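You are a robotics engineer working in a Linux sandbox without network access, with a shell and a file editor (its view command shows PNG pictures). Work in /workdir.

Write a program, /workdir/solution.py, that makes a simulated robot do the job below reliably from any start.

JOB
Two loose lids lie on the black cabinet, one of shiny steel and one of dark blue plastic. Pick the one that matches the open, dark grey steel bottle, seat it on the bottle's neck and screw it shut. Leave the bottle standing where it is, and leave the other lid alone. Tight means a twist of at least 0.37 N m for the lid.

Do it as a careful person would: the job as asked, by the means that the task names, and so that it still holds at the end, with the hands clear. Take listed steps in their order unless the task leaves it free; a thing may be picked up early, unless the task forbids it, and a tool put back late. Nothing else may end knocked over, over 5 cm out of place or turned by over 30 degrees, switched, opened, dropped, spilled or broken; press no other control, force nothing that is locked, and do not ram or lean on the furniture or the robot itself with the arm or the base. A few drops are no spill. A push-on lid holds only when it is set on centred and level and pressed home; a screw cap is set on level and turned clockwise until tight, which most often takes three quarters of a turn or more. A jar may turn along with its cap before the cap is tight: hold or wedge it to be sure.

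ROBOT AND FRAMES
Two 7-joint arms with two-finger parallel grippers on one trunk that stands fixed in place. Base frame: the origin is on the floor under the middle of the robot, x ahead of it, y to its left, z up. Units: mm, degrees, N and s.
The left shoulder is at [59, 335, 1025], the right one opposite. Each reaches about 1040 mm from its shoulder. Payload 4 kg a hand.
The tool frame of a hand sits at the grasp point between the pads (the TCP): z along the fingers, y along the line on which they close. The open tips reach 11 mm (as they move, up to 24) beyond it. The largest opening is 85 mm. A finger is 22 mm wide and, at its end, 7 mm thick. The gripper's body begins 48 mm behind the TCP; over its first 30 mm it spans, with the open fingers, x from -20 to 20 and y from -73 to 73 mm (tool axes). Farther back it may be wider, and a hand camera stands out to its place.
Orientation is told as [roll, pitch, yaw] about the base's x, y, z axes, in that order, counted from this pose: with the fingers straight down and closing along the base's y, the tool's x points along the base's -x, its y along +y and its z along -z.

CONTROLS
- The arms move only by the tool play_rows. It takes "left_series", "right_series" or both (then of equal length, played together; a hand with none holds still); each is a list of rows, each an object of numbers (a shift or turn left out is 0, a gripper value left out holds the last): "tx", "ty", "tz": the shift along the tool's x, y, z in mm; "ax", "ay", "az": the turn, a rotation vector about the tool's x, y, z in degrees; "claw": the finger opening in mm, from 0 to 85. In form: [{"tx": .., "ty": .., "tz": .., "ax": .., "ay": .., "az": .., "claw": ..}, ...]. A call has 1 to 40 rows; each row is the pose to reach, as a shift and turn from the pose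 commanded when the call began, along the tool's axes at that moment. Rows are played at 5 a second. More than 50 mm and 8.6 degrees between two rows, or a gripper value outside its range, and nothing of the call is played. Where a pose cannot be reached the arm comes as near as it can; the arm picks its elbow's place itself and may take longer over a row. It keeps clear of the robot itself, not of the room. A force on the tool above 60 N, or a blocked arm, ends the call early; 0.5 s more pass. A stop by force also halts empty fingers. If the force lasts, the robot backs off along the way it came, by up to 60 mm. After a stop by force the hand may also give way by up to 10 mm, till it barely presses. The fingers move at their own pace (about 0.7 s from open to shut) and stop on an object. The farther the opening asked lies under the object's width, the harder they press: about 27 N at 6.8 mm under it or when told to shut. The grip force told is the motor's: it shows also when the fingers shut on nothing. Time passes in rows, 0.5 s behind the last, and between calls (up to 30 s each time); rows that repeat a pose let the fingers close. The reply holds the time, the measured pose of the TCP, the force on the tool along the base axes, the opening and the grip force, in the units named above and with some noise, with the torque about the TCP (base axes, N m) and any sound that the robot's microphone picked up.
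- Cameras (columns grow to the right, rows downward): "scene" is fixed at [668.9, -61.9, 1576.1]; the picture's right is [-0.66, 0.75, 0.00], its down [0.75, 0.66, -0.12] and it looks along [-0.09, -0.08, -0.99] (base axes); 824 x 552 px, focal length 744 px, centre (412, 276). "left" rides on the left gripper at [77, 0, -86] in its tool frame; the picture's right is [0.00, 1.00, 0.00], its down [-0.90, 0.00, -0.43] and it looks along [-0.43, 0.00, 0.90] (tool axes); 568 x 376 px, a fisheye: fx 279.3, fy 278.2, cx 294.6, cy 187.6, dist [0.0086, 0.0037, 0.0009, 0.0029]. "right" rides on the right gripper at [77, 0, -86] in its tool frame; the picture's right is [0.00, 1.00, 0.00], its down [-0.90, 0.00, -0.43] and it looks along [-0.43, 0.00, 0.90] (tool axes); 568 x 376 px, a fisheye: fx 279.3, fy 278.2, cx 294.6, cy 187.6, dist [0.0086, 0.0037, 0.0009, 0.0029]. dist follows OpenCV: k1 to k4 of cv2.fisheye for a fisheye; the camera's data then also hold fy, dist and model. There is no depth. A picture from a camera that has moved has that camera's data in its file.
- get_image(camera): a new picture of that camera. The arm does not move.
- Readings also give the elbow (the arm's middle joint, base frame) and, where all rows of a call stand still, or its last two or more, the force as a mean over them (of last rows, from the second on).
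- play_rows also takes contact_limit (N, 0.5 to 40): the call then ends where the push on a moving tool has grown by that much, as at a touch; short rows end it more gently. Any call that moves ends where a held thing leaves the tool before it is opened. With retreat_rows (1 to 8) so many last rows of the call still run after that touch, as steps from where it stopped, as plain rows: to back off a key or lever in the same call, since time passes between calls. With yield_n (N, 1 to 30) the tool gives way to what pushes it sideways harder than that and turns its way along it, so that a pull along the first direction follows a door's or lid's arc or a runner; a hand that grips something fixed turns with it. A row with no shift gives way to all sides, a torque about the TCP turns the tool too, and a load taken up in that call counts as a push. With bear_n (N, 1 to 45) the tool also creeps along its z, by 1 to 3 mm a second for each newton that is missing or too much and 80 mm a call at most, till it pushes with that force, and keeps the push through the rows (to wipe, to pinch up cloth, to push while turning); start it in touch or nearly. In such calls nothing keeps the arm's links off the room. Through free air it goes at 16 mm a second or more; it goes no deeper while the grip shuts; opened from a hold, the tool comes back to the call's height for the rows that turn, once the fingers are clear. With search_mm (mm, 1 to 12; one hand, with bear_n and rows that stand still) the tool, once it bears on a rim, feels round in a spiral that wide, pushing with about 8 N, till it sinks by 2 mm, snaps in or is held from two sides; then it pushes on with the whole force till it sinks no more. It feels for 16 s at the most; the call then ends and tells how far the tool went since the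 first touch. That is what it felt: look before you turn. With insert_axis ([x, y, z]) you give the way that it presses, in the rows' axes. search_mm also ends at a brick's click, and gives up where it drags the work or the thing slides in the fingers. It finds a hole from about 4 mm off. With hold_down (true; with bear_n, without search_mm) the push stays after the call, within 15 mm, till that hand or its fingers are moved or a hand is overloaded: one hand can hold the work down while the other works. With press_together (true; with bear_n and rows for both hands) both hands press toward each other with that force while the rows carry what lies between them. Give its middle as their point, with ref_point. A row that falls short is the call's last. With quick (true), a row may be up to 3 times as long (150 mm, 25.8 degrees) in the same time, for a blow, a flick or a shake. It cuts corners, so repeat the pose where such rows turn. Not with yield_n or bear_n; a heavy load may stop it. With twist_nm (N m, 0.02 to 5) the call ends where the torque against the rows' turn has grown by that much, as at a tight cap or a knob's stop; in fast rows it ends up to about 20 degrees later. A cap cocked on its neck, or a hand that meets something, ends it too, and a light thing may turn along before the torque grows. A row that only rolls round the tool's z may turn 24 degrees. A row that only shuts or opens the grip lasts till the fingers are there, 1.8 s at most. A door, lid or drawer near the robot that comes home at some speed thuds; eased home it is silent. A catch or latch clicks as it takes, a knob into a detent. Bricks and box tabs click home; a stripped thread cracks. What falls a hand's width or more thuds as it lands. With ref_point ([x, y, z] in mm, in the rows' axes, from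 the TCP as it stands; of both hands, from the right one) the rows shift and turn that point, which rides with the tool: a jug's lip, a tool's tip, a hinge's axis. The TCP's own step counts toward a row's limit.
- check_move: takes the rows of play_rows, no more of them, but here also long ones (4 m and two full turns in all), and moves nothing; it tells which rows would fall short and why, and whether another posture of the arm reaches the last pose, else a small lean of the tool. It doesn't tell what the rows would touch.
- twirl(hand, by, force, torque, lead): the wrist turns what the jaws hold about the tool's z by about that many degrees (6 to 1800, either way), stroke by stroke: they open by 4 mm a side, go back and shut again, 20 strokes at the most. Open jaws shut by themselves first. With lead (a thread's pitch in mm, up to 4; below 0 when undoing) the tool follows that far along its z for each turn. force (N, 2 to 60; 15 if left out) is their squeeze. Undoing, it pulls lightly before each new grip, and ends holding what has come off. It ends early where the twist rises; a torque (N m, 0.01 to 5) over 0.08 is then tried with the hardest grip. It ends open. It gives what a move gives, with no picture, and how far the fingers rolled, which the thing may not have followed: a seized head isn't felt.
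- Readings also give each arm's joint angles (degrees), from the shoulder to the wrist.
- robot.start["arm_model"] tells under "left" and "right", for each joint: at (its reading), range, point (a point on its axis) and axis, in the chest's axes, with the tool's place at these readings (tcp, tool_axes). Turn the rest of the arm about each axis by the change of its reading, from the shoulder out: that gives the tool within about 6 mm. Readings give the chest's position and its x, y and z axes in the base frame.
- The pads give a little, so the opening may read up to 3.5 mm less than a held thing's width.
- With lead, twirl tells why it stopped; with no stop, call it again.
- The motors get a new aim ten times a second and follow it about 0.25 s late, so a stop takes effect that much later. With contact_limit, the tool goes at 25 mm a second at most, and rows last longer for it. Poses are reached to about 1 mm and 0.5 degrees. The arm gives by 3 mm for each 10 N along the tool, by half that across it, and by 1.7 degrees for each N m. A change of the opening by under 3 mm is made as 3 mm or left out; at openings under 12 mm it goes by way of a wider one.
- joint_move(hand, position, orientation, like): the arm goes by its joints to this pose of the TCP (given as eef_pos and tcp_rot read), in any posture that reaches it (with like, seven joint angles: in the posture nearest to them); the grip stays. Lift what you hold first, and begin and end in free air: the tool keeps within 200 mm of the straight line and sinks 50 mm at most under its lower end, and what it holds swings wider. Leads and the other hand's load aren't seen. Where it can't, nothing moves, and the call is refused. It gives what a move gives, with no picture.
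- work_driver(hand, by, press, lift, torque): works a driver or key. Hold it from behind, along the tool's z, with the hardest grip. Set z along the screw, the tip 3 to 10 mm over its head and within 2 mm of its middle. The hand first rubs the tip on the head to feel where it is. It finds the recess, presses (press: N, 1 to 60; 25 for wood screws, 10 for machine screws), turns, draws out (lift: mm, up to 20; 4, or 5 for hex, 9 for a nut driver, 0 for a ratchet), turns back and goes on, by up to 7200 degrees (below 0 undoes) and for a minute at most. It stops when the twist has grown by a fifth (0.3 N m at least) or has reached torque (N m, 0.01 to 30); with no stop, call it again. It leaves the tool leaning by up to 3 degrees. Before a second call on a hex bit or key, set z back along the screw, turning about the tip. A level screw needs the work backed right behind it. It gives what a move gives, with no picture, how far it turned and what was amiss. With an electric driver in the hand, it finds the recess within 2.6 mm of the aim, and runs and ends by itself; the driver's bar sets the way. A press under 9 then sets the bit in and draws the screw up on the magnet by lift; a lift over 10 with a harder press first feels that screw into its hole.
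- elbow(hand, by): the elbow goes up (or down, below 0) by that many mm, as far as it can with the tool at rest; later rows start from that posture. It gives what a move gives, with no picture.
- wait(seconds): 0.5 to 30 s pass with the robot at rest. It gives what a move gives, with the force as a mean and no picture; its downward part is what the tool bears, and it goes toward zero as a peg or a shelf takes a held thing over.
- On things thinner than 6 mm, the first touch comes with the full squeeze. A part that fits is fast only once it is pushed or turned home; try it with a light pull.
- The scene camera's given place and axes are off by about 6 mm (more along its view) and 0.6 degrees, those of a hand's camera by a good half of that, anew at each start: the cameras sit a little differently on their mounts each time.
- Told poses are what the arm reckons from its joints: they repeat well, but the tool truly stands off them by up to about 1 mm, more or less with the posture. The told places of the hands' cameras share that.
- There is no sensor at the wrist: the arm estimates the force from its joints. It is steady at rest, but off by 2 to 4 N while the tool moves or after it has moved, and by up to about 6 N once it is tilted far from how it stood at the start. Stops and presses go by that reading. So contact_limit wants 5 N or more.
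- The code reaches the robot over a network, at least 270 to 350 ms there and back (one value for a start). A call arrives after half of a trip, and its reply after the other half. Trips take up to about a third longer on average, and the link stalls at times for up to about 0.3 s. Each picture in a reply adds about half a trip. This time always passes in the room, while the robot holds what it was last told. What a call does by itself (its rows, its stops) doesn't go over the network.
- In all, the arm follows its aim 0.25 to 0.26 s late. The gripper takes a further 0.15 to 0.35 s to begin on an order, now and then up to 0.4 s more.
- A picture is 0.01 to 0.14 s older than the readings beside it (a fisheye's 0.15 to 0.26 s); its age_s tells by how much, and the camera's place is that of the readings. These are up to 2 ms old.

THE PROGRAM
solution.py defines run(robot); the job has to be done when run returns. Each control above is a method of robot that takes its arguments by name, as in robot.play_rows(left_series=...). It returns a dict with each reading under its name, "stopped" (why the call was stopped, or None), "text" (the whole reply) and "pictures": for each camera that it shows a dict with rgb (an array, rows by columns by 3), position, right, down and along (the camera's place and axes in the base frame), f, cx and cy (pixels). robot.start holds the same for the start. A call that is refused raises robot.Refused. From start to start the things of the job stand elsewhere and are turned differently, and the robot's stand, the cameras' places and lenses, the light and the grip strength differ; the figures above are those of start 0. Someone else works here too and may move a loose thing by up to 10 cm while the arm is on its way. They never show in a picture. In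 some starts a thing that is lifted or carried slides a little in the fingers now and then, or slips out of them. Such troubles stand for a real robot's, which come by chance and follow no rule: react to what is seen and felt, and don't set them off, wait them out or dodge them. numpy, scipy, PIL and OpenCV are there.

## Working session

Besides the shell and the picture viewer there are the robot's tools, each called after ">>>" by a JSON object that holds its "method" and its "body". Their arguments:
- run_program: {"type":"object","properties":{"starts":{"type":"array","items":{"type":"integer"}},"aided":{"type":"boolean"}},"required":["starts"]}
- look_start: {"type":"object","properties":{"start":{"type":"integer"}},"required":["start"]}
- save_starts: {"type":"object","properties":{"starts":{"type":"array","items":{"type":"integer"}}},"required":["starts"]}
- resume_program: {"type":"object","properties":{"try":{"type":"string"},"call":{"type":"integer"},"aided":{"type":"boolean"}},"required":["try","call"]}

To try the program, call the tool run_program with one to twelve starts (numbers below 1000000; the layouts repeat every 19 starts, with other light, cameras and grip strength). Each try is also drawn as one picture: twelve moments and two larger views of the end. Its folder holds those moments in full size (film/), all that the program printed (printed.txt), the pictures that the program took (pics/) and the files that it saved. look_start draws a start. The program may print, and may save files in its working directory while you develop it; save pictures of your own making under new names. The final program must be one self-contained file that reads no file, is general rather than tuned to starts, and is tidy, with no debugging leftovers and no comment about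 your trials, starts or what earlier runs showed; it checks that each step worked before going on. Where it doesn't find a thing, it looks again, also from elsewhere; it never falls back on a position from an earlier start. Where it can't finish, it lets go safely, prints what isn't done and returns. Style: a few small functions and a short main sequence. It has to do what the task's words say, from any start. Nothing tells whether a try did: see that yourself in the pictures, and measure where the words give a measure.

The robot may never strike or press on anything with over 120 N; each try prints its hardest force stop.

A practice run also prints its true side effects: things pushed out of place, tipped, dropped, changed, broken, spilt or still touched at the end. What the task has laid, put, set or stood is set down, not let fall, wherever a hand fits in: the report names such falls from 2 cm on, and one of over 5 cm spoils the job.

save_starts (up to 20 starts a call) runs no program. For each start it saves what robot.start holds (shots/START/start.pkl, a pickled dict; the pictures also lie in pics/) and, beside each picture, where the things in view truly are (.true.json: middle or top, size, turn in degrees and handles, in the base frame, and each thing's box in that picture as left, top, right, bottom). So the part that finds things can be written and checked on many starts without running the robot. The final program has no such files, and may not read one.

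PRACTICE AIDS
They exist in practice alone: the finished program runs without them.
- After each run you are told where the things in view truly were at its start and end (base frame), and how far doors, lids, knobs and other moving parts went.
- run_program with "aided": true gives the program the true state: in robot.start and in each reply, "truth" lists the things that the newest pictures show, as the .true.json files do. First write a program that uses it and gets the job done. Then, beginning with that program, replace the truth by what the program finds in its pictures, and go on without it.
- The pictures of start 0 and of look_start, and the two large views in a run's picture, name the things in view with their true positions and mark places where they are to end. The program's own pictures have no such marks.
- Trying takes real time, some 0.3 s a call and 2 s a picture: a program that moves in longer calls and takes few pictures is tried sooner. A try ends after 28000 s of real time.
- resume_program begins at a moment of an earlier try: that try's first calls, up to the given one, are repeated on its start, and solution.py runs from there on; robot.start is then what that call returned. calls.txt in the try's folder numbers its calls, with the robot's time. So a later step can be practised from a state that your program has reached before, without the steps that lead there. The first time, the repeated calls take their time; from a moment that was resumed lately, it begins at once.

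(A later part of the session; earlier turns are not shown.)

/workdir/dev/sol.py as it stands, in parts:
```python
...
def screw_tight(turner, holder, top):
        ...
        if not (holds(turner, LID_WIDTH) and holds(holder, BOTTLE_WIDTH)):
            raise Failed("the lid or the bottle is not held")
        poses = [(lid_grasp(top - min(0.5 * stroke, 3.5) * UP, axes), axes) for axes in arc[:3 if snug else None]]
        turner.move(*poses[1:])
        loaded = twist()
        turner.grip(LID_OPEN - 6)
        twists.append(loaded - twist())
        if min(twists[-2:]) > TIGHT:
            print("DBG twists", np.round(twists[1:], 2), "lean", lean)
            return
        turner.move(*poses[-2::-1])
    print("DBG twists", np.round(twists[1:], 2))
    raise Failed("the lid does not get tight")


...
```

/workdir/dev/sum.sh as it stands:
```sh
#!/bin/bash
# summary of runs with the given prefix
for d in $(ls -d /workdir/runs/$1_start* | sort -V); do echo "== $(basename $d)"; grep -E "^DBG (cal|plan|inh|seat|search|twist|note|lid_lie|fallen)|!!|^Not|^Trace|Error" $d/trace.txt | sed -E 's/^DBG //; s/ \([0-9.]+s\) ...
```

>>> {"method": "run_program", "body": {"starts": [100,101,102,103,104,105,106,107]}}

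```text
start 100: the program ran to its end; ended at 210 s after 100 calls; force stops 0; side effects: none; picture: runs/031_start100/film.png
truly, at the start (base frame, mm): steel bottle middle [796.0, -175.0, 701.0], turned 128.0 degrees; leather camera bag flap middle [598.0, 223.0, 784.0], turned to 41.8 degrees (shut 0.0, open 120.0); filament printer power switch middle [520.0, -449.0, 741.0], turned to -0.0 degrees (shut 0.0, open 36.0); filament printer home button middle [498.0, -483.0, 737.0], slid to -0.0 (shut 0.0, open 2.0); filament printer load button middle [476.0, -505.0, 737.0], slid to -0.0 (shut 0.0, open 2.0); print head middle [716.0, -573.0, 990.0], slid to 0.0 (shut 0.0, open 240.0); filament printer unload button middle [454.0, -527.0, 737.0], slid to -0.0 (shut 0.0, open 2.0); filament printer file button middle [432.0, -549.0, 737.0], slid to -0.0 (shut 0.0, open 2.0); build plate middle [548.0, -618.0, 784.0], turned -135.0 degrees; heated bed middle [555.0, -625.0, 777.0], slid to 0.0 (shut 0.0, open 170.0); filament printer print button middle [410.0, -571.0, 737.0], slid to -0.0 (shut 0.0, open 2.0); lid middle [792.0, 170.0, 741.0], turned -45.0 degrees; leather camera bag middle [598.0, 223.0, 655.0], turned -43.0 degrees; printer print head cable middle [669.0, -629.0, 1130.0]; spray bottle trigger middle [869.0, -296.0, 800.0], turned to -0.0 degrees (shut 0.0, open 20.0); filament printer stop button middle [388.0, -593.0, 737.0], slid to -0.0 (shut 0.0, open 2.0)
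truly, at the end (base frame, mm): steel bottle middle [795.0, -174.0, 701.0], turned 125.0 degrees; lid middle [795.0, -174.0, 812.0], turned 15.0 degrees; spray bottle middle [842.0, -283.0, 712.0], turned 155.0 degrees; print head middle [716.0, -573.0, 990.0], slid to 0.0 (shut 0.0, open 240.0); filament spool middle [989.0, -338.0, 790.0], turned -172.0 degrees; lid middle [829.0, -90.0, 586.0], turned -45.0 degrees; lid middle [792.0, 170.0, 741.0], turned -45.0 degrees; grease tub middle [898.0, -77.0, 605.0], turned -45.0 degrees; filament printer power switch middle [520.0, -449.0, 741.0], turned to -0.0 degrees (shut 0.0, open 36.0); small glass jar middle [921.0, 56.0, 634.0], turned -45.0 degrees; small glass jar middle [965.0, 11.0, 634.0], turned -45.0 degrees; wall hook middle [966.0, -148.0, 587.0], turned -45.0 degrees; leather camera bag flap middle [598.0, 223.0, 784.0], turned to 41.8 degrees (shut 0.0, open 120.0); filament printer home button middle [498.0, -483.0, 737.0], slid to -0.0 (shut 0.0, open 2.0); rubbing alcohol bottle middle [792.0, 170.0, 663.0], turned -45.0 degrees; small glass jar middle [1008.0, -31.0, 634.0], turned -45.0 degrees
truly, parts that move: leather camera bag flap turns from 0 (shut) to 120 (open) degrees: 41.8 at the start, 41.8 to 41.8 on the way, 41.8 at the end; filament printer power switch turns from 0 (shut) to 36 (open) degrees: -0 at the start, -0 to -0 on the way, -0 at the end; filament printer home button slides from 0 (shut) to 2 (open) mm: -0 at the start, -0 to -0 on the way, -0 at the end; filament printer load button slides from 0 (shut) to 2 (open) mm: -0 at the start, -0 to -0 on the way, -0 at the end; print head slides from 0 (shut) to 240 (open) mm: 0 at the start, 0 to 0 on the way, 0 at the end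; filament printer unload button slides from 0 (shut) to 2 (open) mm: -0 at the start, -0 to -0 on the way, -0 at the end; filament printer file button slides from 0 (shut) to 2 (open) mm: -0 at the start, -0 to -0 on the way, -0 at the end; heated bed slides from 0 (shut) to 170 (open) mm: 0 at the start, 0 to 0 on the way, 0 at the end
Done: the lid is screwed tight.

start 101: the program ran to its end; ended at 200 s after 99 calls; force stops 0; side effects: none; picture: runs/031_start101/film.png
truly, at the start (base frame, mm): steel bottle middle [814.0, 89.0, 701.0], turned 95.0 degrees; leather camera bag flap middle [598.0, 294.0, 784.0], turned to 41.8 degrees (shut 0.0, open 120.0); filament printer power switch middle [520.0, -378.0, 741.0], turned to -0.0 degrees (shut 0.0, open 36.0); printer second feed tube middle [635.0, -545.0, 1096.0]; print head middle [716.0, -502.0, 990.0], slid to -0.0 (shut 0.0, open 240.0); printer feed tube middle [646.0, -548.0, 1125.0]; filament printer home button middle [498.0, -413.0, 737.0], slid to -0.0 (shut 0.0, open 2.0); filament printer load button middle [476.0, -435.0, 737.0], slid to -0.0 (shut 0.0, open 2.0); printer print head cable middle [669.0, -559.0, 1130.0]; filament printer unload button middle [454.0, -457.0, 737.0], slid to -0.0 (shut 0.0, open 2.0); leather camera bag middle [598.0, 294.0, 655.0], turned -43.0 degrees; filament printer file button middle [432.0, -478.0, 737.0], slid to -0.0 (shut 0.0, open 2.0); camera bag strap middle [525.0, 224.0, 604.0]; lid middle [792.0, 241.0, 741.0], turned -45.0 degrees; build plate middle [548.0, -547.0, 784.0], turned -135.0 degrees; filament printer print button middle [410.0, -500.0, 737.0], slid to -0.0 (shut 0.0, open 2.0)
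truly, at the end (base frame, mm): steel bottle middle [809.0, 89.0, 701.0], turned 92.0 degrees; lid middle [809.0, 89.0, 812.0], turned 53.0 degrees; lid middle [792.0, 241.0, 741.0], turned -45.0 degrees; leather camera bag flap middle [598.0, 294.0, 784.0], turned to 41.8 degrees (shut 0.0, open 120.0); air conditioner louver middle [945.0, 351.0, 1055.0], slid to 0.0 (shut 0.0, open 30.0); spray bottle trigger middle [869.0, -225.0, 800.0], turned to -0.0 degrees (shut 0.0, open 20.0); rubbing alcohol bottle middle [792.0, 241.0, 663.0], turned -45.0 degrees; small glass jar middle [921.0, 126.0, 634.0], turned -45.0 degrees; grease tub middle [898.0, -7.0, 605.0], turned -45.0 degrees; glass of soil middle [1090.0, 140.0, 818.0], turned -45.0 degrees; spray bottle middle [842.0, -213.0, 712.0], turned 155.0 degrees; air conditioner warmer button middle [1074.0, 236.0, 921.0], slid to -0.0 (shut 0.0, open 2.0); small glass jar middle [965.0, 82.0, 634.0], turned -45.0 degrees; air conditioner cooler button middle [1074.0, 236.0, 887.0], slid to -0.0 (shut 0.0, open 2.0); air conditioner mode button middle [1074.0, 236.0, 853.0], slid to -0.0 (shut 0.0, open 2.0); lid middle [797.0, -118.0, 586.0], turned -45.0 degrees
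truly, parts that move: leather camera bag flap turns from 0 (shut) to 120 (open) degrees: 41.8 at the start, 41.8 to 41.8 on the way, 41.8 at the end; filament printer power switch turns from 0 (shut) to 36 (open) degrees: -0 at the start, -0 to -0 on the way, -0 at the end; print head slides from 0 (shut) to 240 (open) mm: -0 at the start, -0 to -0 on the way, -0 at the end; filament printer home button slides from 0 (shut) to 2 (open) mm: -0 at the start, -0 to -0 on the way, -0 at the end; filament printer load button slides from 0 (shut) to 2 (open) mm: -0 at the start, -0 to -0 on the way, -0 at the end; filament printer unload button slides from 0 (shut) to 2 (open) mm: -0 at the start, -0 to -0 on the way, -0 at the end; filament printer file button slides from 0 (shut) to 2 (open) mm: -0 at the start, -0 to -0 on the way, -0 at the end; filament printer print button slides from 0 (shut) to 2 (open) mm: -0 at the start, -0 to -0 on the way, -0 at the end
Done: the lid is screwed tight.

start 102: the program ran to its end; ended at 200 s after 100 calls; force stops 0; side effects: none; picture: runs/031_start102/film.png
truly, at the start (base frame, mm): steel bottle middle [746.0, -30.0, 701.0], turned 119.0 degrees; leather camera bag flap middle [598.0, 223.0, 784.0], turned to 41.8 degrees (shut 0.0, open 120.0); filament printer power switch middle [520.0, -449.0, 741.0], turned to -0.0 degrees (shut 0.0, open 36.0); filament printer home button middle [498.0, -483.0, 737.0], slid to -0.0 (shut 0.0, open 2.0); filament printer load button middle [476.0, -505.0, 737.0], slid to -0.0 (shut 0.0, open 2.0); filament printer unload button middle [454.0, -527.0, 737.0], slid to -0.0 (shut 0.0, open 2.0); print head middle [716.0, -573.0, 990.0], slid to -0.0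 (shut 0.0, open 240.0); filament printer file button middle [432.0, -549.0, 737.0], slid to -0.0 (shut 0.0, open 2.0); leather camera bag middle [598.0, 223.0, 655.0], turned -43.0 degrees; printer second feed tube middle [636.0, -615.0, 1096.0]; lid middle [792.0, 170.0, 741.0], turned -45.0 degrees; filament printer print button middle [410.0, -571.0, 737.0], slid to -0.0 (shut 0.0, open 2.0); earbud middle [539.0, 578.0, 779.0], turned -73.0 degrees; build plate middle [548.0, -618.0, 784.0], turned -135.0 degrees
truly, at the end (base frame, mm): steel bottle middle [745.0, -29.0, 701.0], turned 114.0 degrees; lid middle [745.0, -29.0, 813.0], turned 1.0 degrees; leather camera bag flap middle [598.0, 223.0, 784.0], turned to 41.8 degrees (shut 0.0, open 120.0); lid middle [792.0, 170.0, 741.0], turned -45.0 degrees; spray bottle trigger middle [869.0, -296.0, 800.0], turned to -0.0 degrees (shut 0.0, open 20.0); spray bottle middle [842.0, -283.0, 712.0], turned 155.0 degrees; lid middle [815.0, -104.0, 586.0], turned -45.0 degrees; rubbing alcohol bottle middle [792.0, 170.0, 663.0], turned -45.0 degrees; grease tub middle [898.0, -77.0, 605.0], turned -45.0 degrees; air conditioner louver middle [945.0, 280.0, 1055.0], slid to 0.0 (shut 0.0, open 30.0); small glass jar middle [921.0, 56.0, 634.0], turned -45.0 degrees; leather camera bag middle [598.0, 223.0, 655.0], turned -43.0 degrees; small glass jar middle [965.0, 11.0, 634.0], turned -45.0 degrees; camera bag strap middle [525.0, 154.0, 604.0]; filament spool middle [989.0, -338.0, 790.0], turned -172.0 degrees; glass of soil middle [1090.0, 70.0, 818.0], turned -45.0 degrees
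truly, parts that move: leather camera bag flap turns from 0 (shut) to 120 (open) degrees: 41.8 at the start, 41.8 to 41.8 on the way, 41.8 at the end; filament printer power switch turns from 0 (shut) to 36 (open) degrees: -0 at the start, -0 to -0 on the way, -0 at the end; filament printer home button slides from 0 (shut) to 2 (open) mm: -0 at the start, -0 to -0 on the way, -0 at the end; filament printer load button slides from 0 (shut) to 2 (open) mm: -0 at the start, -0 to -0 on the way, -0 at the end; filament printer unload button slides from 0 (shut) to 2 (open) mm: -0 at the start, -0 to -0 on the way, -0 at the end; print head slides from 0 (shut) to 240 (open) mm: -0 at the start, -0 to -0 on the way, -0 at the end; filament printer file button slides from 0 (shut) to 2 (open) mm: -0 at the start, -0 to -0 on the way, -0 at the end; filament printer print button slides from 0 (shut) to 2 (open) mm: -0 at the start, -0 to -0 on the way, -0 at the end
Done: the lid is screwed tight.

start 103: the program ran to its end; ended at 196 s after 100 calls; force stops 0; side effects: none; picture: runs/031_start103/film.png
truly, at the start (base frame, mm): steel bottle middle [709.0, -51.0, 701.0], turned 78.0 degrees; leather camera bag flap middle [598.0, 223.0, 784.0], turned to 41.8 degrees (shut 0.0, open 120.0); filament printer power switch middle [520.0, -449.0, 741.0], turned to -0.0 degrees (shut 0.0, open 36.0); filament printer home button middle [498.0, -483.0, 737.0], slid to -0.0 (shut 0.0, open 2.0); filament printer load button middle [476.0, -505.0, 737.0], slid to -0.0 (shut 0.0, open 2.0); filament printer unload button middle [454.0, -527.0, 737.0], slid to -0.0 (shut 0.0, open 2.0); spray bottle trigger middle [869.0, -296.0, 800.0],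 turned to -0.0 degrees (shut 0.0, open 20.0); lid middle [792.0, 170.0, 741.0], turned -45.0 degrees; print head middle [716.0, -573.0, 990.0], slid to -0.0 (shut 0.0, open 240.0); leather camera bag middle [598.0, 223.0, 655.0], turned -43.0 degrees; filament printer file button middle [432.0, -549.0, 737.0], slid to -0.0 (shut 0.0, open 2.0); spray bottle middle [842.0, -283.0, 712.0], turned 155.0 degrees; camera bag strap middle [525.0, 154.0, 604.0]; filament printer print button middle [410.0, -571.0, 737.0], slid to -0.0 (shut 0.0, open 2.0); build plate middle [548.0, -618.0, 784.0], turned -135.0 degrees; lid middle [628.0, -8.0, 594.0], turned -45.0 degrees
truly, at the end (base frame, mm): steel bottle middle [709.0, -48.0, 701.0], turned 74.0 degrees; lid middle [709.0, -48.0, 813.0], turned 37.0 degrees; leather camera bag flap middle [598.0, 223.0, 784.0], turned to 41.8 degrees (shut 0.0, open 120.0); spray bottle trigger middle [869.0, -296.0, 800.0], turned to -0.0 degrees (shut 0.0, open 20.0); lid middle [792.0, 170.0, 741.0], turned -45.0 degrees; spray bottle middle [842.0, -283.0, 712.0], turned 155.0 degrees; lid middle [784.0, -135.0, 586.0], turned -45.0 degrees; rubbing alcohol bottle middle [792.0, 170.0, 663.0], turned -45.0 degrees; leather camera bag middle [598.0, 223.0, 655.0], turned -43.0 degrees; grease tub middle [898.0, -77.0, 605.0], turned -45.0 degrees; camera bag strap middle [525.0, 154.0, 604.0]; filament printer power switch middle [520.0, -449.0, 741.0], turned to -0.0 degrees (shut 0.0, open 36.0); small glass jar middle [921.0, 56.0, 634.0], turned -45.0 degrees; air conditioner louver middle [945.0, 280.0, 1055.0], slid to 0.0 (shut 0.0, open 30.0); filament spool middle [989.0, -338.0, 790.0], turned -172.0 degrees
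truly, parts that move: leather camera bag flap turns from 0 (shut) to 120 (open) degrees: 41.8 at the start, 41.8 to 41.8 on the way, 41.8 at the end; filament printer power switch turns from 0 (shut) to 36 (open) degrees: -0 at the start, -0 to -0 on the way, -0 at the end; filament printer home button slides from 0 (shut) to 2 (open) mm: -0 at the start, -0 to -0 on the way, -0 at the end; filament printer load button slides from 0 (shut) to 2 (open) mm: -0 at the start, -0 to -0 on the way, -0 at the end; filament printer unload button slides from 0 (shut) to 2 (open) mm: -0 at the start, -0 to -0 on the way, -0 at the end; spray bottle trigger turns from 0 (shut) to 20 (open) degrees: -0 at the start, -0 to -0 on the way, -0 at the end; print head slides from 0 (shut) to 240 (open) mm: -0 at the start, -0 to -0 on the way, -0 at the end; filament printer file button slides from 0 (shut) to 2 (open) mm: -0 at the start, -0 to -0 on the way, -0 at the end
Done: the lid is screwed tight.

start 104: the program ran to its end; ended at 191 s after 98 calls; force stops 0; side effects: none; picture: runs/031_start104/film.png
truly, at the start (base frame, mm): steel bottle middle [668.0, -49.0, 701.0], turned 157.0 degrees; leather camera bag flap middle [633.0, 258.0, 784.0], turned to 41.8 degrees (shut 0.0, open 120.0); filament printer power switch middle [555.0, -413.0, 741.0], turned to -0.0 degrees (shut 0.0, open 36.0); leather camera bag middle [633.0, 258.0, 655.0], turned -43.0 degrees; filament printer home button middle [533.0, -448.0, 737.0], slid to -0.0 (shut 0.0, open 2.0); camera bag strap middle [560.0, 189.0, 604.0]; filament printer load button middle [511.0, -470.0, 737.0], slid to -0.0 (shut 0.0, open 2.0); printer second feed tube middle [671.0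, -580.0, 1096.0]; lid middle [827.0, 205.0, 741.0], turned -45.0 degrees; filament printer unload button middle [490.0, -492.0, 737.0], slid to -0.0 (shut 0.0, open 2.0); print head middle [751.0, -537.0, 990.0], slid to -0.0 (shut 0.0, open 240.0); printer feed tube middle [682.0, -583.0, 1125.0]; filament printer file button middle [468.0, -514.0, 737.0], slid to -0.0 (shut 0.0, open 2.0); filament printer print button middle [446.0, -536.0, 737.0], slid to -0.0 (shut 0.0, open 2.0); printer print head cable middle [704.0, -594.0, 1130.0]
truly, at the end (base frame, mm): steel bottle middle [665.0, -47.0, 701.0], turned 162.0 degrees; lid middle [665.0, -47.0, 813.0], turned 37.0 degrees; leather camera bag flap middle [633.0, 258.0, 784.0], turned to 41.8 degrees (shut 0.0, open 120.0); spray bottle trigger middle [904.0, -261.0, 800.0], turned to -0.0 degrees (shut 0.0, open 20.0); filament printer power switch middle [555.0, -413.0, 741.0], turned to -0.0 degrees (shut 0.0, open 36.0); spray bottle middle [877.0, -248.0, 712.0], turned 155.0 degrees; lid middle [827.0, 205.0, 741.0], turned -45.0 degrees; lid middle [840.0, -79.0, 586.0], turned -45.0 degrees; filament printer home button middle [533.0, -448.0, 737.0], slid to -0.0 (shut 0.0, open 2.0); camera bag strap middle [560.0, 189.0, 604.0]; leather camera bag middle [633.0, 258.0, 655.0], turned -43.0 degrees; filament printer load button middle [511.0, -470.0, 737.0], slid to -0.0 (shut 0.0, open 2.0)
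truly, parts that move: leather camera bag flap turns from 0 (shut) to 120 (open) degrees: 41.8 at the start, 41.8 to 41.8 on the way, 41.8 at the end; filament printer power switch turns from 0 (shut) to 36 (open) degrees: -0 at the start, -0 to -0 on the way, -0 at the end; filament printer home button slides from 0 (shut) to 2 (open) mm: -0 at the start, -0 to -0 on the way, -0 at the end; filament printer load button slides from 0 (shut) to 2 (open) mm: -0 at the start, -0 to -0 on the way, -0 at the end; filament printer unload button slides from 0 (shut) to 2 (open) mm: -0 at the start, -0 to -0 on the way, -0 at the end; print head slides from 0 (shut) to 240 (open) mm: -0 at the start, -0 to -0 on the way, -0 at the end; filament printer file button slides from 0 (shut) to 2 (open) mm: -0 at the start, -0 to -0 on the way, -0 at the end; filament printer print button slides from 0 (shut) to 2 (open) mm: -0 at the start, -0 to -0 on the way, -0 at the end
Done: the lid is screwed tight.

start 105: the program ran to its end; ended at 214 s after 100 calls; force stops 0; side effects: none; picture: runs/031_start105/film.png
truly, at the start (base frame, mm): steel bottle middle [796.0, -60.0, 701.0], turned 33.0 degrees; leather camera bag flap middle [598.0, 223.0, 784.0], turned to 41.8 degrees (shut 0.0, open 120.0); filament printer power switch middle [520.0, -449.0, 741.0], turned to -0.0 degrees (shut 0.0, open 36.0); filament printer home button middle [498.0, -483.0, 737.0], slid to -0.0 (shut 0.0, open 2.0); print head middle [716.0, -573.0, 990.0], slid to 0.0 (shut 0.0, open 240.0); filament printer load button middle [476.0, -505.0, 737.0], slid to -0.0 (shut 0.0, open 2.0); spray bottle trigger middle [869.0, -296.0, 800.0], turned to -0.0 degrees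 (shut 0.0, open 20.0); filament printer unload button middle [454.0, -527.0, 737.0], slid to -0.0 (shut 0.0, open 2.0); lid middle [792.0, 170.0, 741.0], turned -45.0 degrees; leather camera bag middle [598.0, 223.0, 655.0], turned -43.0 degrees; filament printer file button middle [432.0, -549.0, 737.0], slid to -0.0 (shut 0.0, open 2.0); build plate middle [548.0, -618.0, 784.0], turned -135.0 degrees; camera bag strap middle [525.0, 154.0, 604.0]; spray bottle middle [842.0, -283.0, 712.0], turned 155.0 degrees; heated bed middle [555.0, -625.0, 777.0], slid to 0.0 (shut 0.0, open 170.0); filament printer print button middle [410.0, -571.0, 737.0], slid to -0.0 (shut 0.0, open 2.0)
truly, at the end (base frame, mm): steel bottle middle [796.0, -56.0, 701.0], turned 35.0 degrees; lid middle [796.0, -56.0, 812.0], turned 52.0 degrees; spray bottle trigger middle [869.0, -296.0, 800.0], turned to -0.0 degrees (shut 0.0, open 20.0); leather camera bag flap middle [598.0, 223.0, 784.0], turned to 41.8 degrees (shut 0.0, open 120.0); lid middle [792.0, 170.0, 741.0], turned -45.0 degrees; spray bottle middle [842.0, -283.0, 712.0], turned 155.0 degrees; lid middle [793.0, -184.0, 586.0], turned -45.0 degrees; grease tub middle [898.0, -77.0, 605.0], turned -45.0 degrees; air conditioner louver middle [945.0, 280.0, 1055.0], slid to 0.0 (shut 0.0, open 30.0); small glass jar middle [921.0, 56.0, 634.0], turned -45.0 degrees; rubbing alcohol bottle middle [792.0, 170.0, 663.0], turned -45.0 degrees; filament spool middle [989.0, -338.0, 790.0], turned -172.0 degrees; small glass jar middle [965.0, 11.0, 634.0], turned -45.0 degrees; glass of soil middle [1090.0, 70.0, 818.0], turned -45.0 degrees; wall hook middle [966.0, -148.0, 587.0], turned -45.0 degrees; small glass jar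 middle [1008.0, -31.0, 634.0], turned -45.0 degrees
truly, parts that move: leather camera bag flap turns from 0 (shut) to 120 (open) degrees: 41.8 at the start, 41.8 to 41.8 on the way, 41.8 at the end; filament printer power switch turns from 0 (shut) to 36 (open) degrees: -0 at the start, -0 to -0 on the way, -0 at the end; filament printer home button slides from 0 (shut) to 2 (open) mm: -0 at the start, -0 to -0 on the way, -0 at the end; print head slides from 0 (shut) to 240 (open) mm: 0 at the start, 0 to 0 on the way, 0 at the end; filament printer load button slides from 0 (shut) to 2 (open) mm: -0 at the start, -0 to -0 on the way, -0 at the end; spray bottle trigger turns from 0 (shut) to 20 (open) degrees: -0 at the start, -0 to -0 on the way, -0 at the end; filament printer unload button slides from 0 (shut) to 2 (open) mm: -0 at the start, -0 to -0 on the way, -0 at the end; filament printer file button slides from 0 (shut) to 2 (open) mm: -0 at the start, -0 to -0 on the way, -0 at the end
Done: the lid is screwed tight.

start 106: the program ran to its end; ended at 201 s after 96 calls; force stops 0; side effects: none; picture: runs/031_start106/film.png
truly, at the start (base frame, mm): steel bottle middle [777.0, 130.0, 701.0], turned 166.0 degrees; leather camera bag flap middle [633.0, 258.0, 784.0], turned to 41.8 degrees (shut 0.0, open 120.0); earbud middle [574.0, 614.0, 779.0], turned -73.0 degrees; earbud middle [546.0, 641.0, 779.0], turned -59.0 degrees; leather camera bag middle [633.0, 258.0, 655.0], turned -43.0 degrees; top c piano key middle [409.0, 659.0, 803.0], turned to -0.0 degrees (shut 0.0, open 3.0); upper b piano key middle [390.0, 671.0, 803.0], turned to -0.0 degrees (shut 0.0, open 3.0); lid middle [827.0, 205.0, 741.0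], turned -45.0 degrees; camera bag strap middle [560.0, 189.0, 604.0]; upper a piano key middle [366.0, 684.0, 802.0], turned to -0.0 degrees (shut 0.0, open 3.0); upper a sharp piano key middle [405.0, 705.0, 806.0], turned to -0.0 degrees (shut 0.0, open 3.0); filament printer power switch middle [555.0, -413.0, 741.0], turned to -0.0 degrees (shut 0.0, open 36.0); upper g piano key middle [350.0, 700.0, 802.0], turned to -0.0 degrees (shut 0.0, open 3.0)
truly, at the end (base frame, mm): steel bottle middle [778.0, 130.0, 701.0], turned 166.0 degrees; lid middle [778.0, 130.0, 812.0], turned 59.0 degrees; leather camera bag flap middle [633.0, 258.0, 784.0], turned to 41.8 degrees (shut 0.0, open 120.0); lid middle [827.0, 205.0, 741.0], turned -45.0 degrees; rubbing alcohol bottle middle [827.0, 205.0, 663.0], turned -45.0 degrees; air conditioner louver middle [980.0, 315.0, 1055.0], slid to 0.0 (shut 0.0, open 30.0); leather camera bag middle [633.0, 258.0, 655.0], turned -43.0 degrees; small glass jar middle [956.0, 91.0, 634.0], turned -45.0 degrees; spray bottle trigger middle [904.0, -261.0, 800.0], turned to -0.0 degrees (shut 0.0, open 20.0); air conditioner warmer button middle [1110.0, 201.0, 921.0], slid to -0.0 (shut 0.0, open 2.0); air conditioner cooler button middle [1110.0, 201.0, 887.0], slid to -0.0 (shut 0.0, open 2.0); air conditioner mode button middle [1110.0, 201.0, 853.0], slid to -0.0 (shut 0.0, open 2.0); grease tub middle [933.0, -42.0, 605.0], turned -45.0 degrees; small glass jar middle [1001.0, 46.0, 634.0], turned -45.0 degrees; glass of soil middle [1126.0, 105.0, 818.0], turned -45.0 degrees; camera bag strap middle [560.0, 189.0, 604.0]
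truly, parts that move: leather camera bag flap turns from 0 (shut) to 120 (open) degrees: 41.8 at the start, 41.8 to 41.8 on the way, 41.8 at the end; top c piano key turns from 0 (shut) to 3 (open) degrees: -0 at the start, -0 to -0 on the way, -0 at the end; upper b piano key turns from 0 (shut) to 3 (open) degrees: -0 at the start, -0 to -0 on the way, -0 at the end; upper a piano key turns from 0 (shut) to 3 (open) degrees: -0 at the start, -0 to -0 on the way, -0 at the end; upper a sharp piano key turns from 0 (shut) to 3 (open) degrees: -0 at the start, -0 to -0 on the way, -0 at the end; filament printer power switch turns from 0 (shut) to 36 (open) degrees: -0 at the start, -0 to -0 on the way, -0 at the end; upper g piano key turns from 0 (shut) to 3 (open) degrees: -0 at the start, -0 to -0 on the way, -0 at the end; filament printer load button slides from 0 (shut) to 2 (open) mm: -0 at the start, -0 to -0 on the way, -0 at the end
Done: the lid is screwed tight.

start 107: the program ran to its end; ended at 193 s after 96 calls; force stops 0; side effects: none; picture: runs/031_start107/film.png
truly, at the start (base frame, mm): steel bottle middle [651.0, 91.0, 701.0], turned 122.0 degrees; leather camera bag flap middle [562.0, 258.0, 784.0], turned to 41.8 degrees (shut 0.0, open 120.0); leather camera bag middle [562.0, 258.0, 655.0], turned -43.0 degrees; lid middle [757.0, 205.0, 741.0], turned -45.0 degrees; camera bag strap middle [489.0, 189.0, 604.0]; air conditioner louver middle [910.0, 315.0, 1055.0], slid to 0.0 (shut 0.0, open 30.0); filament printer power switch middle [484.0, -413.0, 741.0], turned to -0.0 degrees (shut 0.0, open 36.0); earbud middle [503.0, 613.0, 779.0], turned -73.0 degrees; rubbing alcohol bottle middle [757.0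, 205.0, 663.0], turned -45.0 degrees
truly, at the end (base frame, mm): steel bottle middle [646.0, 93.0, 701.0], turned 124.0 degrees; lid middle [646.0, 93.0, 813.0], turned 73.0 degrees; leather camera bag flap middle [562.0, 258.0, 784.0], turned to 41.8 degrees (shut 0.0, open 120.0); lid middle [757.0, 205.0, 741.0], turned -45.0 degrees; rubbing alcohol bottle middle [757.0, 205.0, 663.0], turned -45.0 degrees; leather camera bag middle [562.0, 258.0, 655.0], turned -43.0 degrees; camera bag strap middle [489.0, 189.0, 604.0]; spray bottle trigger middle [833.0, -261.0, 800.0], turned to -0.0 degrees (shut 0.0, open 20.0); lid middle [711.0, -137.0, 586.0], turned -45.0 degrees; air conditioner louver middle [910.0, 315.0, 1055.0], slid to 0.0 (shut 0.0, open 30.0); small glass jar middle [885.0, 91.0, 634.0], turned -45.0 degrees; spray bottle middle [806.0, -248.0, 712.0], turned 155.0 degrees; grease tub middle [863.0, -42.0, 605.0], turned -45.0 degrees; small glass jar middle [930.0, 46.0, 634.0], turned -45.0 degrees
truly, parts that move: leather camera bag flap turns from 0 (shut) to 120 (open) degrees: 41.8 at the start, 41.8 to 41.8 on the way, 41.8 at the end; air conditioner louver slides from 0 (shut) to 30 (open) mm: 0 at the start, 0 to 0 on the way, 0 at the end; filament printer power switch turns from 0 (shut) to 36 (open) degrees: -0 at the start, -0 to -0 on the way, -0 at the end; filament printer home button slides from 0 (shut) to 2 (open) mm: -0 at the start, -0 to -0 on the way, -0 at the end; print head slides from 0 (shut) to 240 (open) mm: -0 at the start, -0 to -0 on the way, -0 at the end; filament printer load button slides from 0 (shut) to 2 (open) mm: -0 at the start, -0 to -0 on the way, -0 at the end; filament printer unload button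 slides from 0 (shut) to 2 (open) mm: -0 at the start, -0 to -0 on the way, -0 at the end; filament printer file button slides from 0 (shut) to 2 (open) mm: -0 at the start, -0 to -0 on the way, -0 at the end
Done: the lid is screwed tight.
```

```bash
cd /workdir && bash dev/sum.sh 031 130 | grep -vE "lower_lid/move"
```

```text
== 031_start100
calibrate [10, 8] [-1.12 -3.76 -4.26 -0.29 0.03 0.16]
plan_pick lid[673.7 38.1 608. ] axis None neck[ 796.9 -174.7 823. ] heading 41 lean 30
lid_lie [673.4 37.1 608. ] up True axis None
inhand [-0.2 -0.5 0.8] 18.72 0.75
seat 21.1
plan_hold top[ 795.9 -174.3 830. ] heading -40
twists [ 0.04 -0.03 0.07 0.04 0.21 0.44 0.52] lean 20
== 031_start101
calibrate [11, 8] [ 3.24 0.44 1.88 -0.31 0.26 0.22]
plan_pick lid[640.2 11. 608. ] axis None neck[812.6 90. 823. ] heading -29 lean 30
lid_lie [639.7 11.3 608. ] up True axis None
inhand [-0.2 -0. -0.9] 18.45 0.93
seat 21.7
plan_hold top[811.7 89.3 830. ] heading 34
twists [0.1 0.06 0.02 0.02 0.52 0.92] lean 22
== 031_start102
calibrate [11, 8] [ 1.74 2.21 4.75 -0.07 0.15 -0.21]
plan_pick lid[659.8 24.1 608. ] axis None neck[746.7 -29.2 823. ] heading 13 lean 30
lid_lie [659.7 24. 608. ] up True axis None
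inhand [ 0.3 0.8 -0.4] 18.53 0.82
seat 21.3
plan_hold top[746.5 -29.4 830. ] heading 29
twists [0.06 0.01 0.04 0.01 0.26 0.58 0.53] lean 20
== 031_start103
calibrate [11, 8] [-1.98 -0.82 -7.5 -0.17 0.16 0.23]
plan_pick lid[627.2 -7.1 608. ] axis None neck[709.7 -50.4 823. ] heading -21 lean 40
lid_lie [628.2 -7.7 608. ] up True axis None
inhand [ 1.1 -1.6 -1. ] 18.45 0.88
seat 22.5
plan_hold top[707.7 -49. 830. ] heading 29
twists [-0.02 0. 0.01 0.04 0.37 0.68 0.57] lean 20
== 031_start104
calibrate [11, 8] [ 3.07 -0.55 -3.51 -0.14 0.06 -0.23]
plan_pick lid[683.7 49.9 608. ] axis None neck[666.6 -48. 823. ] heading -15 lean 40
lid_lie [682.7 49.7 608. ] up True axis None
inhand [ 0.6 -0.8 -0.4] 18.53 0.93
seat 22.4
plan_hold top[666.8 -48.3 830. ] heading 30
twists [0.05 0.03 0.03 0.03 0.41 0.53] lean 20
== 031_start105
calibrate [11, 7] [ 1.2 -0.89 -3. 0.15 0.06 -0.05]
plan_pick lid[637.3 -57.3 608. ] axis None neck[795.2 -59.6 823. ] heading -34 lean 38
lid_lie [636.1 -57.5 608. ] up True axis None
inhand [-1. -1.2 -0.4] 18.53 0.9
seat 22.0
plan_hold top[795.2 -57.2 830. ] heading 26
twists [0.01 0.01 0.05 0.03 0.3 0.41 0.43] lean 33
== 031_start106
calibrate [11, 7] [ 3.05 -1.67 -0.17 -0.13 0.14 0.18]
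plan_pick lid[669. -18.1 608. ] axis None neck[777.6 128.9 823. ] heading -30 lean 30
lid_lie [668.6 -18.2 608. ] up True axis None
inhand [-0.3 -0.2 -1.4] 18.37 0.76
seat 23.2
plan_hold top[777.8 130.1 830. ] heading 68
twists [-0.09 0.03 0.04 0.03 0.43 1.08] lean 20
== 031_start107
calibrate [11, 9] [-1.67 -2.56 -0.97 0.2 0.02 0.17]
plan_pick lid[555.1 -8.8 608. ] axis None neck[649.8 91. 823. ] heading -35 lean 30
lid_lie [555.3 -8.9 608. ] up True axis None
inhand [1.1 0.2 0.7] 18.72 0.72
seat 20.5
plan_hold top[647.2 92.4 830. ] heading 56
twists [-0.02 -0. -0.05 -0.05 0.41 0.48] lean 20
```

View /workdir/runs/031_start106/film.png

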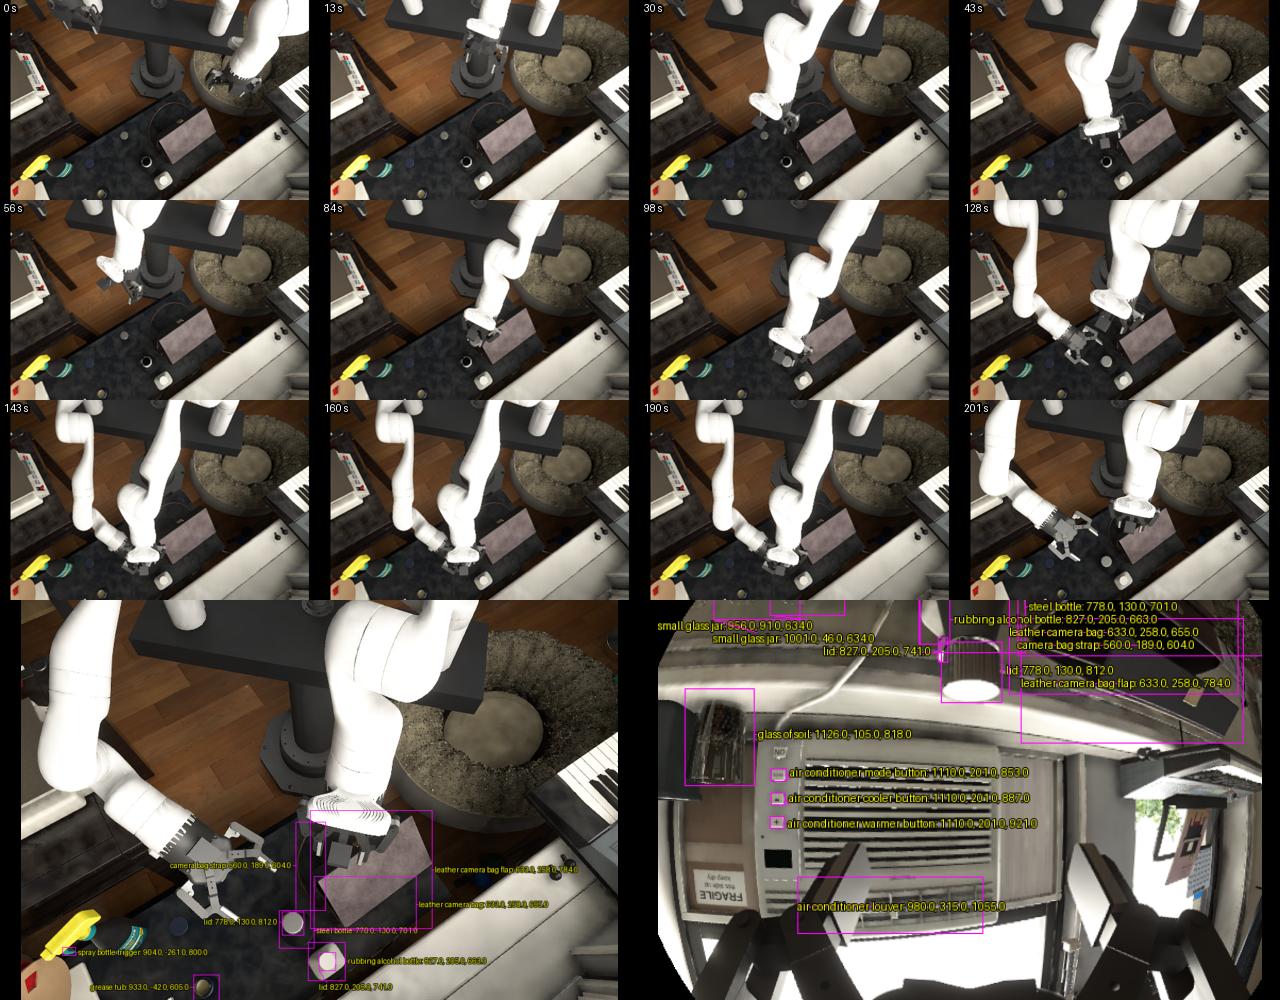

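```bash
cd /workdir && for s in 105 106 101 107; do echo == $s; grep -E "screw_tight" runs/031_start$s/trace.txt | tail -12 | cut -c1-150; grep "hold_bottle/grip" runs/031_start$s/trace.txt | tail -1 | cut -c1-150; done; cat dev/exp_twist.py; grep -h "twists" runs/0[12]*/trace.txt | sed 's/DBG twists//' | tail -32
```

```text
== 105
   82 182s screw_tight/move l p[785.6, -56.9, 829.1] r[-0.1, 33.2, -178.1] F[0.6, -1.0, -0.4] g47.7/0.0 q[38, 66, 8, 44, 17, 45, -48]
   83 184s screw_tight/grip l p[785.5, -56.8, 828.8] r[-0.2, 33.2, -178.2] F[0.5, -0.6, -0.5] g36.8/18.1 q[38, 66, 8, 44, 17, 45, -48]
   84 186s screw_tight/move l p[789.8, -48.7, 828.9] r[-0.3, 33.2, 122.2] F[0.7, -0.2, 0.0] g37.6/16.9 q[10, 70, -36, 43, 18, 45, 33]
   85 188s screw_tight/grip l p[790.0, -48.6, 828.9] r[-0.2, 33.1, 121.8] F[0.5, -0.4, -1.3] g47.7/0.1 q[10, 71, -37, 42, 18, 45, 33]
   86 191s screw_tight/move l p[785.4, -57.5, 828.1] r[0.1, 32.8, -178.1] F[-0.5, 0.0, 0.5] g47.7/0.0 q[38, 66, 9, 43, 16, 45, -47]
   87 193s screw_tight/grip l p[785.4, -57.0, 828.2] r[0.0, 32.8, -178.2] F[-0.8, -0.1, 0.5] g37.6/30.5 q[38, 66, 9, 43, 16, 45, -47]
   88 194s screw_tight/move l p[785.8, -54.5, 828.5] r[-0.2, 33.2, 167.7] F[2.8, -2.0, -0.2] g37.6/30.5 q[32, 63, 2, 52, 17, 35, -31]
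   89 196s screw_tight/grip l p[785.2, -54.7, 827.5] r[-0.2, 33.2, 166.7] F[0.1, -1.2, 0.0] g48.3/0.1 q[32, 63, 1, 52, 17, 35, -30]
   90 197s screw_tight/move l p[785.4, -57.4, 828.8] r[0.3, 33.1, -177.9] F[0.2, -0.8, -0.4] g48.3/0.1 q[38, 66, 8, 44, 18, 45, -48]
   91 198s screw_tight/grip l p[785.6, -57.1, 827.8] r[0.1, 33.1, -178.1] F[-0.3, -1.1, -0.8] g37.2/30.5 q[38, 66, 8, 44, 18, 45, -48]
   92 200s screw_tight/move l p[786.8, -54.1, 828.0] r[0.0, 33.5, 167.8] F[2.7, -1.8, -0.8] g37.6/31.4 q[32, 63, 0, 52, 19, 35, -32]
   93 201s screw_tight/grip l p[785.0, -55.1, 827.4] r[0.0, 32.9, 167.0] F[0.4, -0.7, 0.5] g48.3/0.2 q[31, 63, -1, 52, 18, 35, -31]
   62 140s hold_bottle/grip r p[795.7, -57.2, 705.7] r[0.2, -61.8, 25.8] F[-0.9, -0.6, -3.9] g70.3/31.0 q[33, 76, 26, 87, 16, -46, 146]
== 106
   78 169s screw_tight/move l p[772.0, 128.0, 831.9] r[-0.2, 20.0, -165.8] F[-0.2, 0.9, 0.1] g47.6/0.0 q[23, 59, 8, 54, 6, 51, -38]
   79 171s screw_tight/grip l p[772.2, 128.5, 831.8] r[-0.2, 20.0, -165.8] F[0.0, 0.9, 0.1] g37.1/18.5 q[23, 59, 8, 54, 6, 51, -38]
   80 173s screw_tight/move l p[773.7, 134.2, 831.2] r[-0.1, 20.0, 134.0] F[-1.0, 1.0, 1.0] g37.1/17.9 q[2, 61, -24, 53, 12, 52, 30]
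   81 175s screw_tight/grip l p[773.6, 134.1, 831.2] r[-0.1, 20.0, 134.1] F[-0.9, 0.9, 0.8] g48.3/0.1 q[2, 61, -24, 53, 12, 52, 30]
   82 177s screw_tight/move l p[771.8, 128.2, 830.4] r[0.3, 19.8, -165.6] F[-1.4, 1.2, 0.0] g48.3/0.1 q[23, 59, 6, 54, 7, 51, -38]
   83 179s screw_tight/grip l p[771.9, 128.1, 831.1] r[0.2, 19.8, -165.7] F[-1.0, 1.3, 0.5] g37.1/18.0 q[23, 59, 6, 54, 7, 51, -38]
   84 182s screw_tight/move l p[773.4, 134.2, 830.6] r[0.0, 20.2, 134.6] F[-1.1, 1.4, 2.1] g37.4/19.0 q[2, 61, -23, 53, 11, 51, 29]
   85 183s screw_tight/grip l p[773.7, 134.6, 830.6] r[0.1, 20.2, 134.2] F[-0.1, 1.2, 1.1] g47.6/0.0 q[2, 61, -23, 53, 11, 51, 30]
   86 186s screw_tight/move l p[772.1, 128.6, 830.6] r[0.0, 19.9, -165.8] F[-1.5, -0.6, 1.4] g47.6/0.1 q[23, 59, 7, 54, 6, 51, -38]
   87 187s screw_tight/grip l p[772.0, 128.5, 830.4] r[0.0, 19.9, -166.0] F[-2.2, -0.5, 1.5] g37.1/32.8 q[23, 59, 7, 54, 7, 51, -38]
   88 188s screw_tight/move l p[772.2, 129.8, 830.2] r[0.1, 20.0, -179.6] F[0.1, 1.2, 0.4] g37.1/32.9 q[18, 57, 1, 58, 8, 46, -23]
   89 190s screw_tight/grip l p[772.3, 130.3, 830.3] r[0.1, 20.0, 179.0] F[-0.8, 0.9, 0.5] g48.3/0.0 q[18, 57, 0, 58, 8, 46, -21]
   62 135s hold_bottle/grip r p[777.6, 130.2, 706.2] r[-0.3, -62.1, 68.2] F[-3.4, 5.6, 2.7] g70.3/32.5 q[24, 85, 15, 49, 74, -49, 123]
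== 101
   81 169s screw_tight/move l p[802.7, 91.0, 830.9] r[0.2, 21.8, -167.8] F[-0.9, 0.7, -0.3] g47.6/0.1 q[24, 64, 6, 42, 8, 56, -38]
   82 170s screw_tight/grip l p[802.2, 90.2, 831.7] r[0.3, 22.2, -168.0] F[-1.3, 1.1, 1.6] g37.3/19.9 q[25, 64, 6, 42, 8, 55, -38]
   83 173s screw_tight/move l p[804.3, 97.9, 831.0] r[-0.1, 22.3, 132.0] F[-0.8, 1.6, 0.9] g37.3/20.1 q[5, 66, -23, 41, 10, 56, 32]
   84 174s screw_tight/grip l p[804.3, 97.8, 831.0] r[-0.1, 22.3, 132.0] F[-1.3, 1.7, 0.3] g48.3/0.1 q[5, 66, -23, 41, 10, 56, 32]
   85 177s screw_tight/move l p[802.3, 91.2, 830.5] r[0.1, 21.7, -167.9] F[-1.8, 0.0, -1.3] g48.3/0.0 q[24, 65, 6, 41, 8, 56, -38]
   86 178s screw_tight/grip l p[802.5, 90.4, 830.8] r[0.0, 21.9, -168.1] F[-1.9, -0.5, -0.5] g37.3/16.1 q[24, 65, 6, 42, 8, 56, -38]
   87 180s screw_tight/move l p[803.9, 98.8, 830.1] r[0.2, 21.9, 132.9] F[-3.4, 4.0, 0.1] g37.3/19.7 q[6, 66, -22, 41, 9, 56, 32]
   88 182s screw_tight/grip l p[804.2, 97.2, 830.1] r[0.2, 22.1, 132.1] F[-0.2, 2.6, -0.1] g48.8/0.0 q[6, 67, -23, 41, 9, 56, 32]
   89 184s screw_tight/move l p[801.5, 90.7, 830.3] r[0.4, 22.1, -167.8] F[-2.3, 1.0, -0.9] g48.8/0.0 q[24, 64, 6, 43, 8, 55, -38]
   90 186s screw_tight/grip l p[801.9, 90.3, 830.4] r[0.2, 22.0, -168.1] F[-2.5, 0.6, 0.0] g37.3/34.4 q[25, 64, 6, 42, 8, 56, -38]
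   91 187s screw_tight/move l p[802.0, 91.6, 830.1] r[0.3, 22.0, 178.5] F[-1.0, -0.8, 0.0] g37.3/34.8 q[20, 62, 0, 47, 8, 50, -23]
   92 189s screw_tight/grip l p[801.8, 92.8, 829.7] r[-0.1, 22.2, 176.8] F[-0.9, 1.9, 0.6] g48.1/0.1 q[20, 62, 0, 48, 8, 49, -21]
   65 135s hold_bottle/grip r p[811.6, 88.9, 706.8] r[-0.2, -62.3, 34.6] F[1.0, -1.8, 2.8] g71.3/34.7 q[38, 80, 23, 68, 20, -33, 143]
== 107
   78 159s screw_tight/move l p[640.5, 92.6, 831.9] r[0.1, 20.0, -172.2] F[2.3, -2.0, -0.4] g48.3/0.0 q[33, 45, 9, 85, 9, 34, -42]
   79 161s screw_tight/grip l p[640.2, 92.3, 831.9] r[0.1, 19.9, -172.3] F[1.7, -1.8, -0.5] g37.2/19.9 q[33, 45, 9, 85, 9, 34, -42]
   80 164s screw_tight/move l p[642.4, 98.5, 831.3] r[0.3, 20.1, 127.6] F[1.5, -0.8, 1.0] g37.2/20.4 q[-1, 49, -30, 84, 18, 36, 23]
   81 165s screw_tight/grip l p[642.4, 98.6, 831.2] r[-0.2, 20.0, 127.5] F[0.7, 0.6, 0.3] g48.3/0.1 q[-1, 49, -30, 84, 18, 35, 22]
   82 168s screw_tight/move l p[641.0, 92.9, 831.4] r[0.0, 20.0, -172.3] F[1.7, 0.4, -0.8] g48.3/0.0 q[33, 45, 9, 85, 10, 34, -42]
   83 170s screw_tight/grip l p[640.7, 92.2, 831.7] r[-0.1, 20.1, -172.5] F[-1.1, -0.3, 2.3] g37.6/19.9 q[33, 45, 9, 85, 10, 34, -42]
   84 172s screw_tight/move l p[641.8, 98.9, 831.7] r[0.2, 20.2, 128.3] F[-1.4, -1.1, 3.8] g37.2/19.4 q[-1, 49, -29, 84, 18, 35, 22]
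   85 174s screw_tight/grip l p[641.9, 99.0, 831.7] r[0.2, 20.3, 128.2] F[1.9, 0.3, 1.5] g48.3/0.0 q[-1, 49, -29, 84, 17, 35, 22]
   86 176s screw_tight/move l p[640.8, 92.5, 831.0] r[-0.2, 20.1, -172.4] F[1.2, 0.2, -1.3] g48.3/0.0 q[33, 45, 9, 85, 9, 34, -42]
   87 178s screw_tight/grip l p[640.1, 92.1, 830.7] r[-0.1, 20.2, -172.3] F[2.0, 0.3, -0.4] g37.2/34.8 q[33, 45, 9, 85, 9, 34, -42]
   88 180s screw_tight/move l p[641.2, 94.0, 830.7] r[0.1, 20.6, 173.7] F[3.5, -2.1, 0.0] g36.9/34.3 q[26, 43, 2, 88, 11, 29, -28]
   89 181s screw_tight/grip l p[640.1, 94.1, 830.2] r[0.1, 19.8, 172.7] F[2.1, -0.4, -2.7] g47.9/0.1 q[25, 44, 0, 88, 11, 30, -26]
   62 128s hold_bottle/grip r p[647.6, 92.6, 706.0] r[-0.4, -62.0, 56.3] F[1.6, 3.9, 1.7] g70.3/34.9 q[36, 73, 17, 94, 36, -59, 156]

def _run(robot):
    turner, holder = Arm(robot, "right"), Arm(robot, "left")
    def twist():
        return np.array([turner.reply["right_torque"][2], -turner.reply["left_torque"][2]])
    top = np.array([672.5, -110.5, 830]); own = turner.heading(top); lean = 20
    top = turner.goal[0] + 14 * UP + 18 * turner.goal[1][:, 2]
    arc = [aim(heading, lean) for heading in own + np.linspace(STROKE / 2, -STROKE / 2, 9)]
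    turner.look()
    for stroke, opts in enumerate(OPTS):
        turner.grip(0); before = twist()
        poses = [(lid_grasp(top - 0.5 * stroke * UP, axes), axes) for axes in arc]
        turner.move(*poses[1:], **opts)
        loaded, stop, yaw = twist(), turner.reply['stopped'], turner.read('tcp_rot')[2]
        turner.grip(LID_OPEN - 6)
        print(opts, 'before', before, 'loaded', loaded, 'free', twist(), 'yaw', yaw, (stop or '')[:170])
        turner.look()
        turner.move(poses[0])
OPTS = [dict(twist_nm=0.55)] * 3 + [{}] * 2
 [0.   0.04 0.04 0.04 0.49 0.75] lean 20
 [0.03 0.02 0.04 0.13 0.54 0.72] lean 32
 [0.18 0.16 0.06 0.08 0.68 0.48] lean 20
 [ 0.06 -0.22  0.03 -0.08  0.44  0.42] lean 20
 [-0.06  0.06  0.1   0.02  0.94  1.  ] lean 21
 [0.01 0.03 0.04 0.03 0.66 0.59] lean 24
 [0.1  0.   0.01 0.04 0.6  0.73] lean 20
 [0.1  0.03 0.07 0.09 0.42 0.56] lean 20
 [ 0.05 -0.03  0.04 -0.05  0.51  0.4 ] lean 20
 [0.05 0.05 0.09 0.12 0.71 0.76] lean 33
 [ 0.09 -0.05  0.05  0.    0.95  0.82] lean 20
 [0.02 0.1  0.02 0.03 0.96 0.74] lean 29
 [-0.    0.01 -0.01 -0.01  0.65  0.58] lean 20
 [-0.15  0.05 -0.01  0.    0.71  0.4 ] lean 20
 [0.03 0.02 0.01 0.02 0.56 0.61] lean 20
 [-0.03 -0.    0.04  0.08  0.76  0.83] lean 20
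 [-0.08  0.08 -0.02 -0.01  0.88  0.84] lean 21
 [ 0.01  0.02  0.06 -0.01  0.23  0.54  0.45] lean 20
 [ 0.07  0.   -0.   -0.03  0.35  0.64  0.55] lean 20
 [0.   0.04 0.02 0.01 0.18 0.25 0.62 0.68] lean 20
 [-0.01  0.06 -0.05 -0.05  0.48  1.08] lean 23
```

```bash
cd /workdir && grep -ih "heard" runs/*/trace.txt | grep -o "heard: [a-z ,]*" | sort | uniq -c; tail -12 runs/031_start105/calls.txt | cut -c1-250
```

```text
      1 heard: click
      1 heard: crash
     11 heard: thud
      4 heard: thud, thud
      2 heard: thud, thud, thud
      1 heard: thud, thud, thud, thud
89 195.7 s play_rows
90 197.1 s play_rows
91 198.5 s play_rows
92 199.9 s play_rows
93 201.4 s play_rows
94 202.9 s play_rows
95 204.4 s play_rows
96 206.2 s play_rows
97 207.8 s play_rows
98 210.7 s play_rows
99 212.8 s play_rows
100 213.2 s get_image
```

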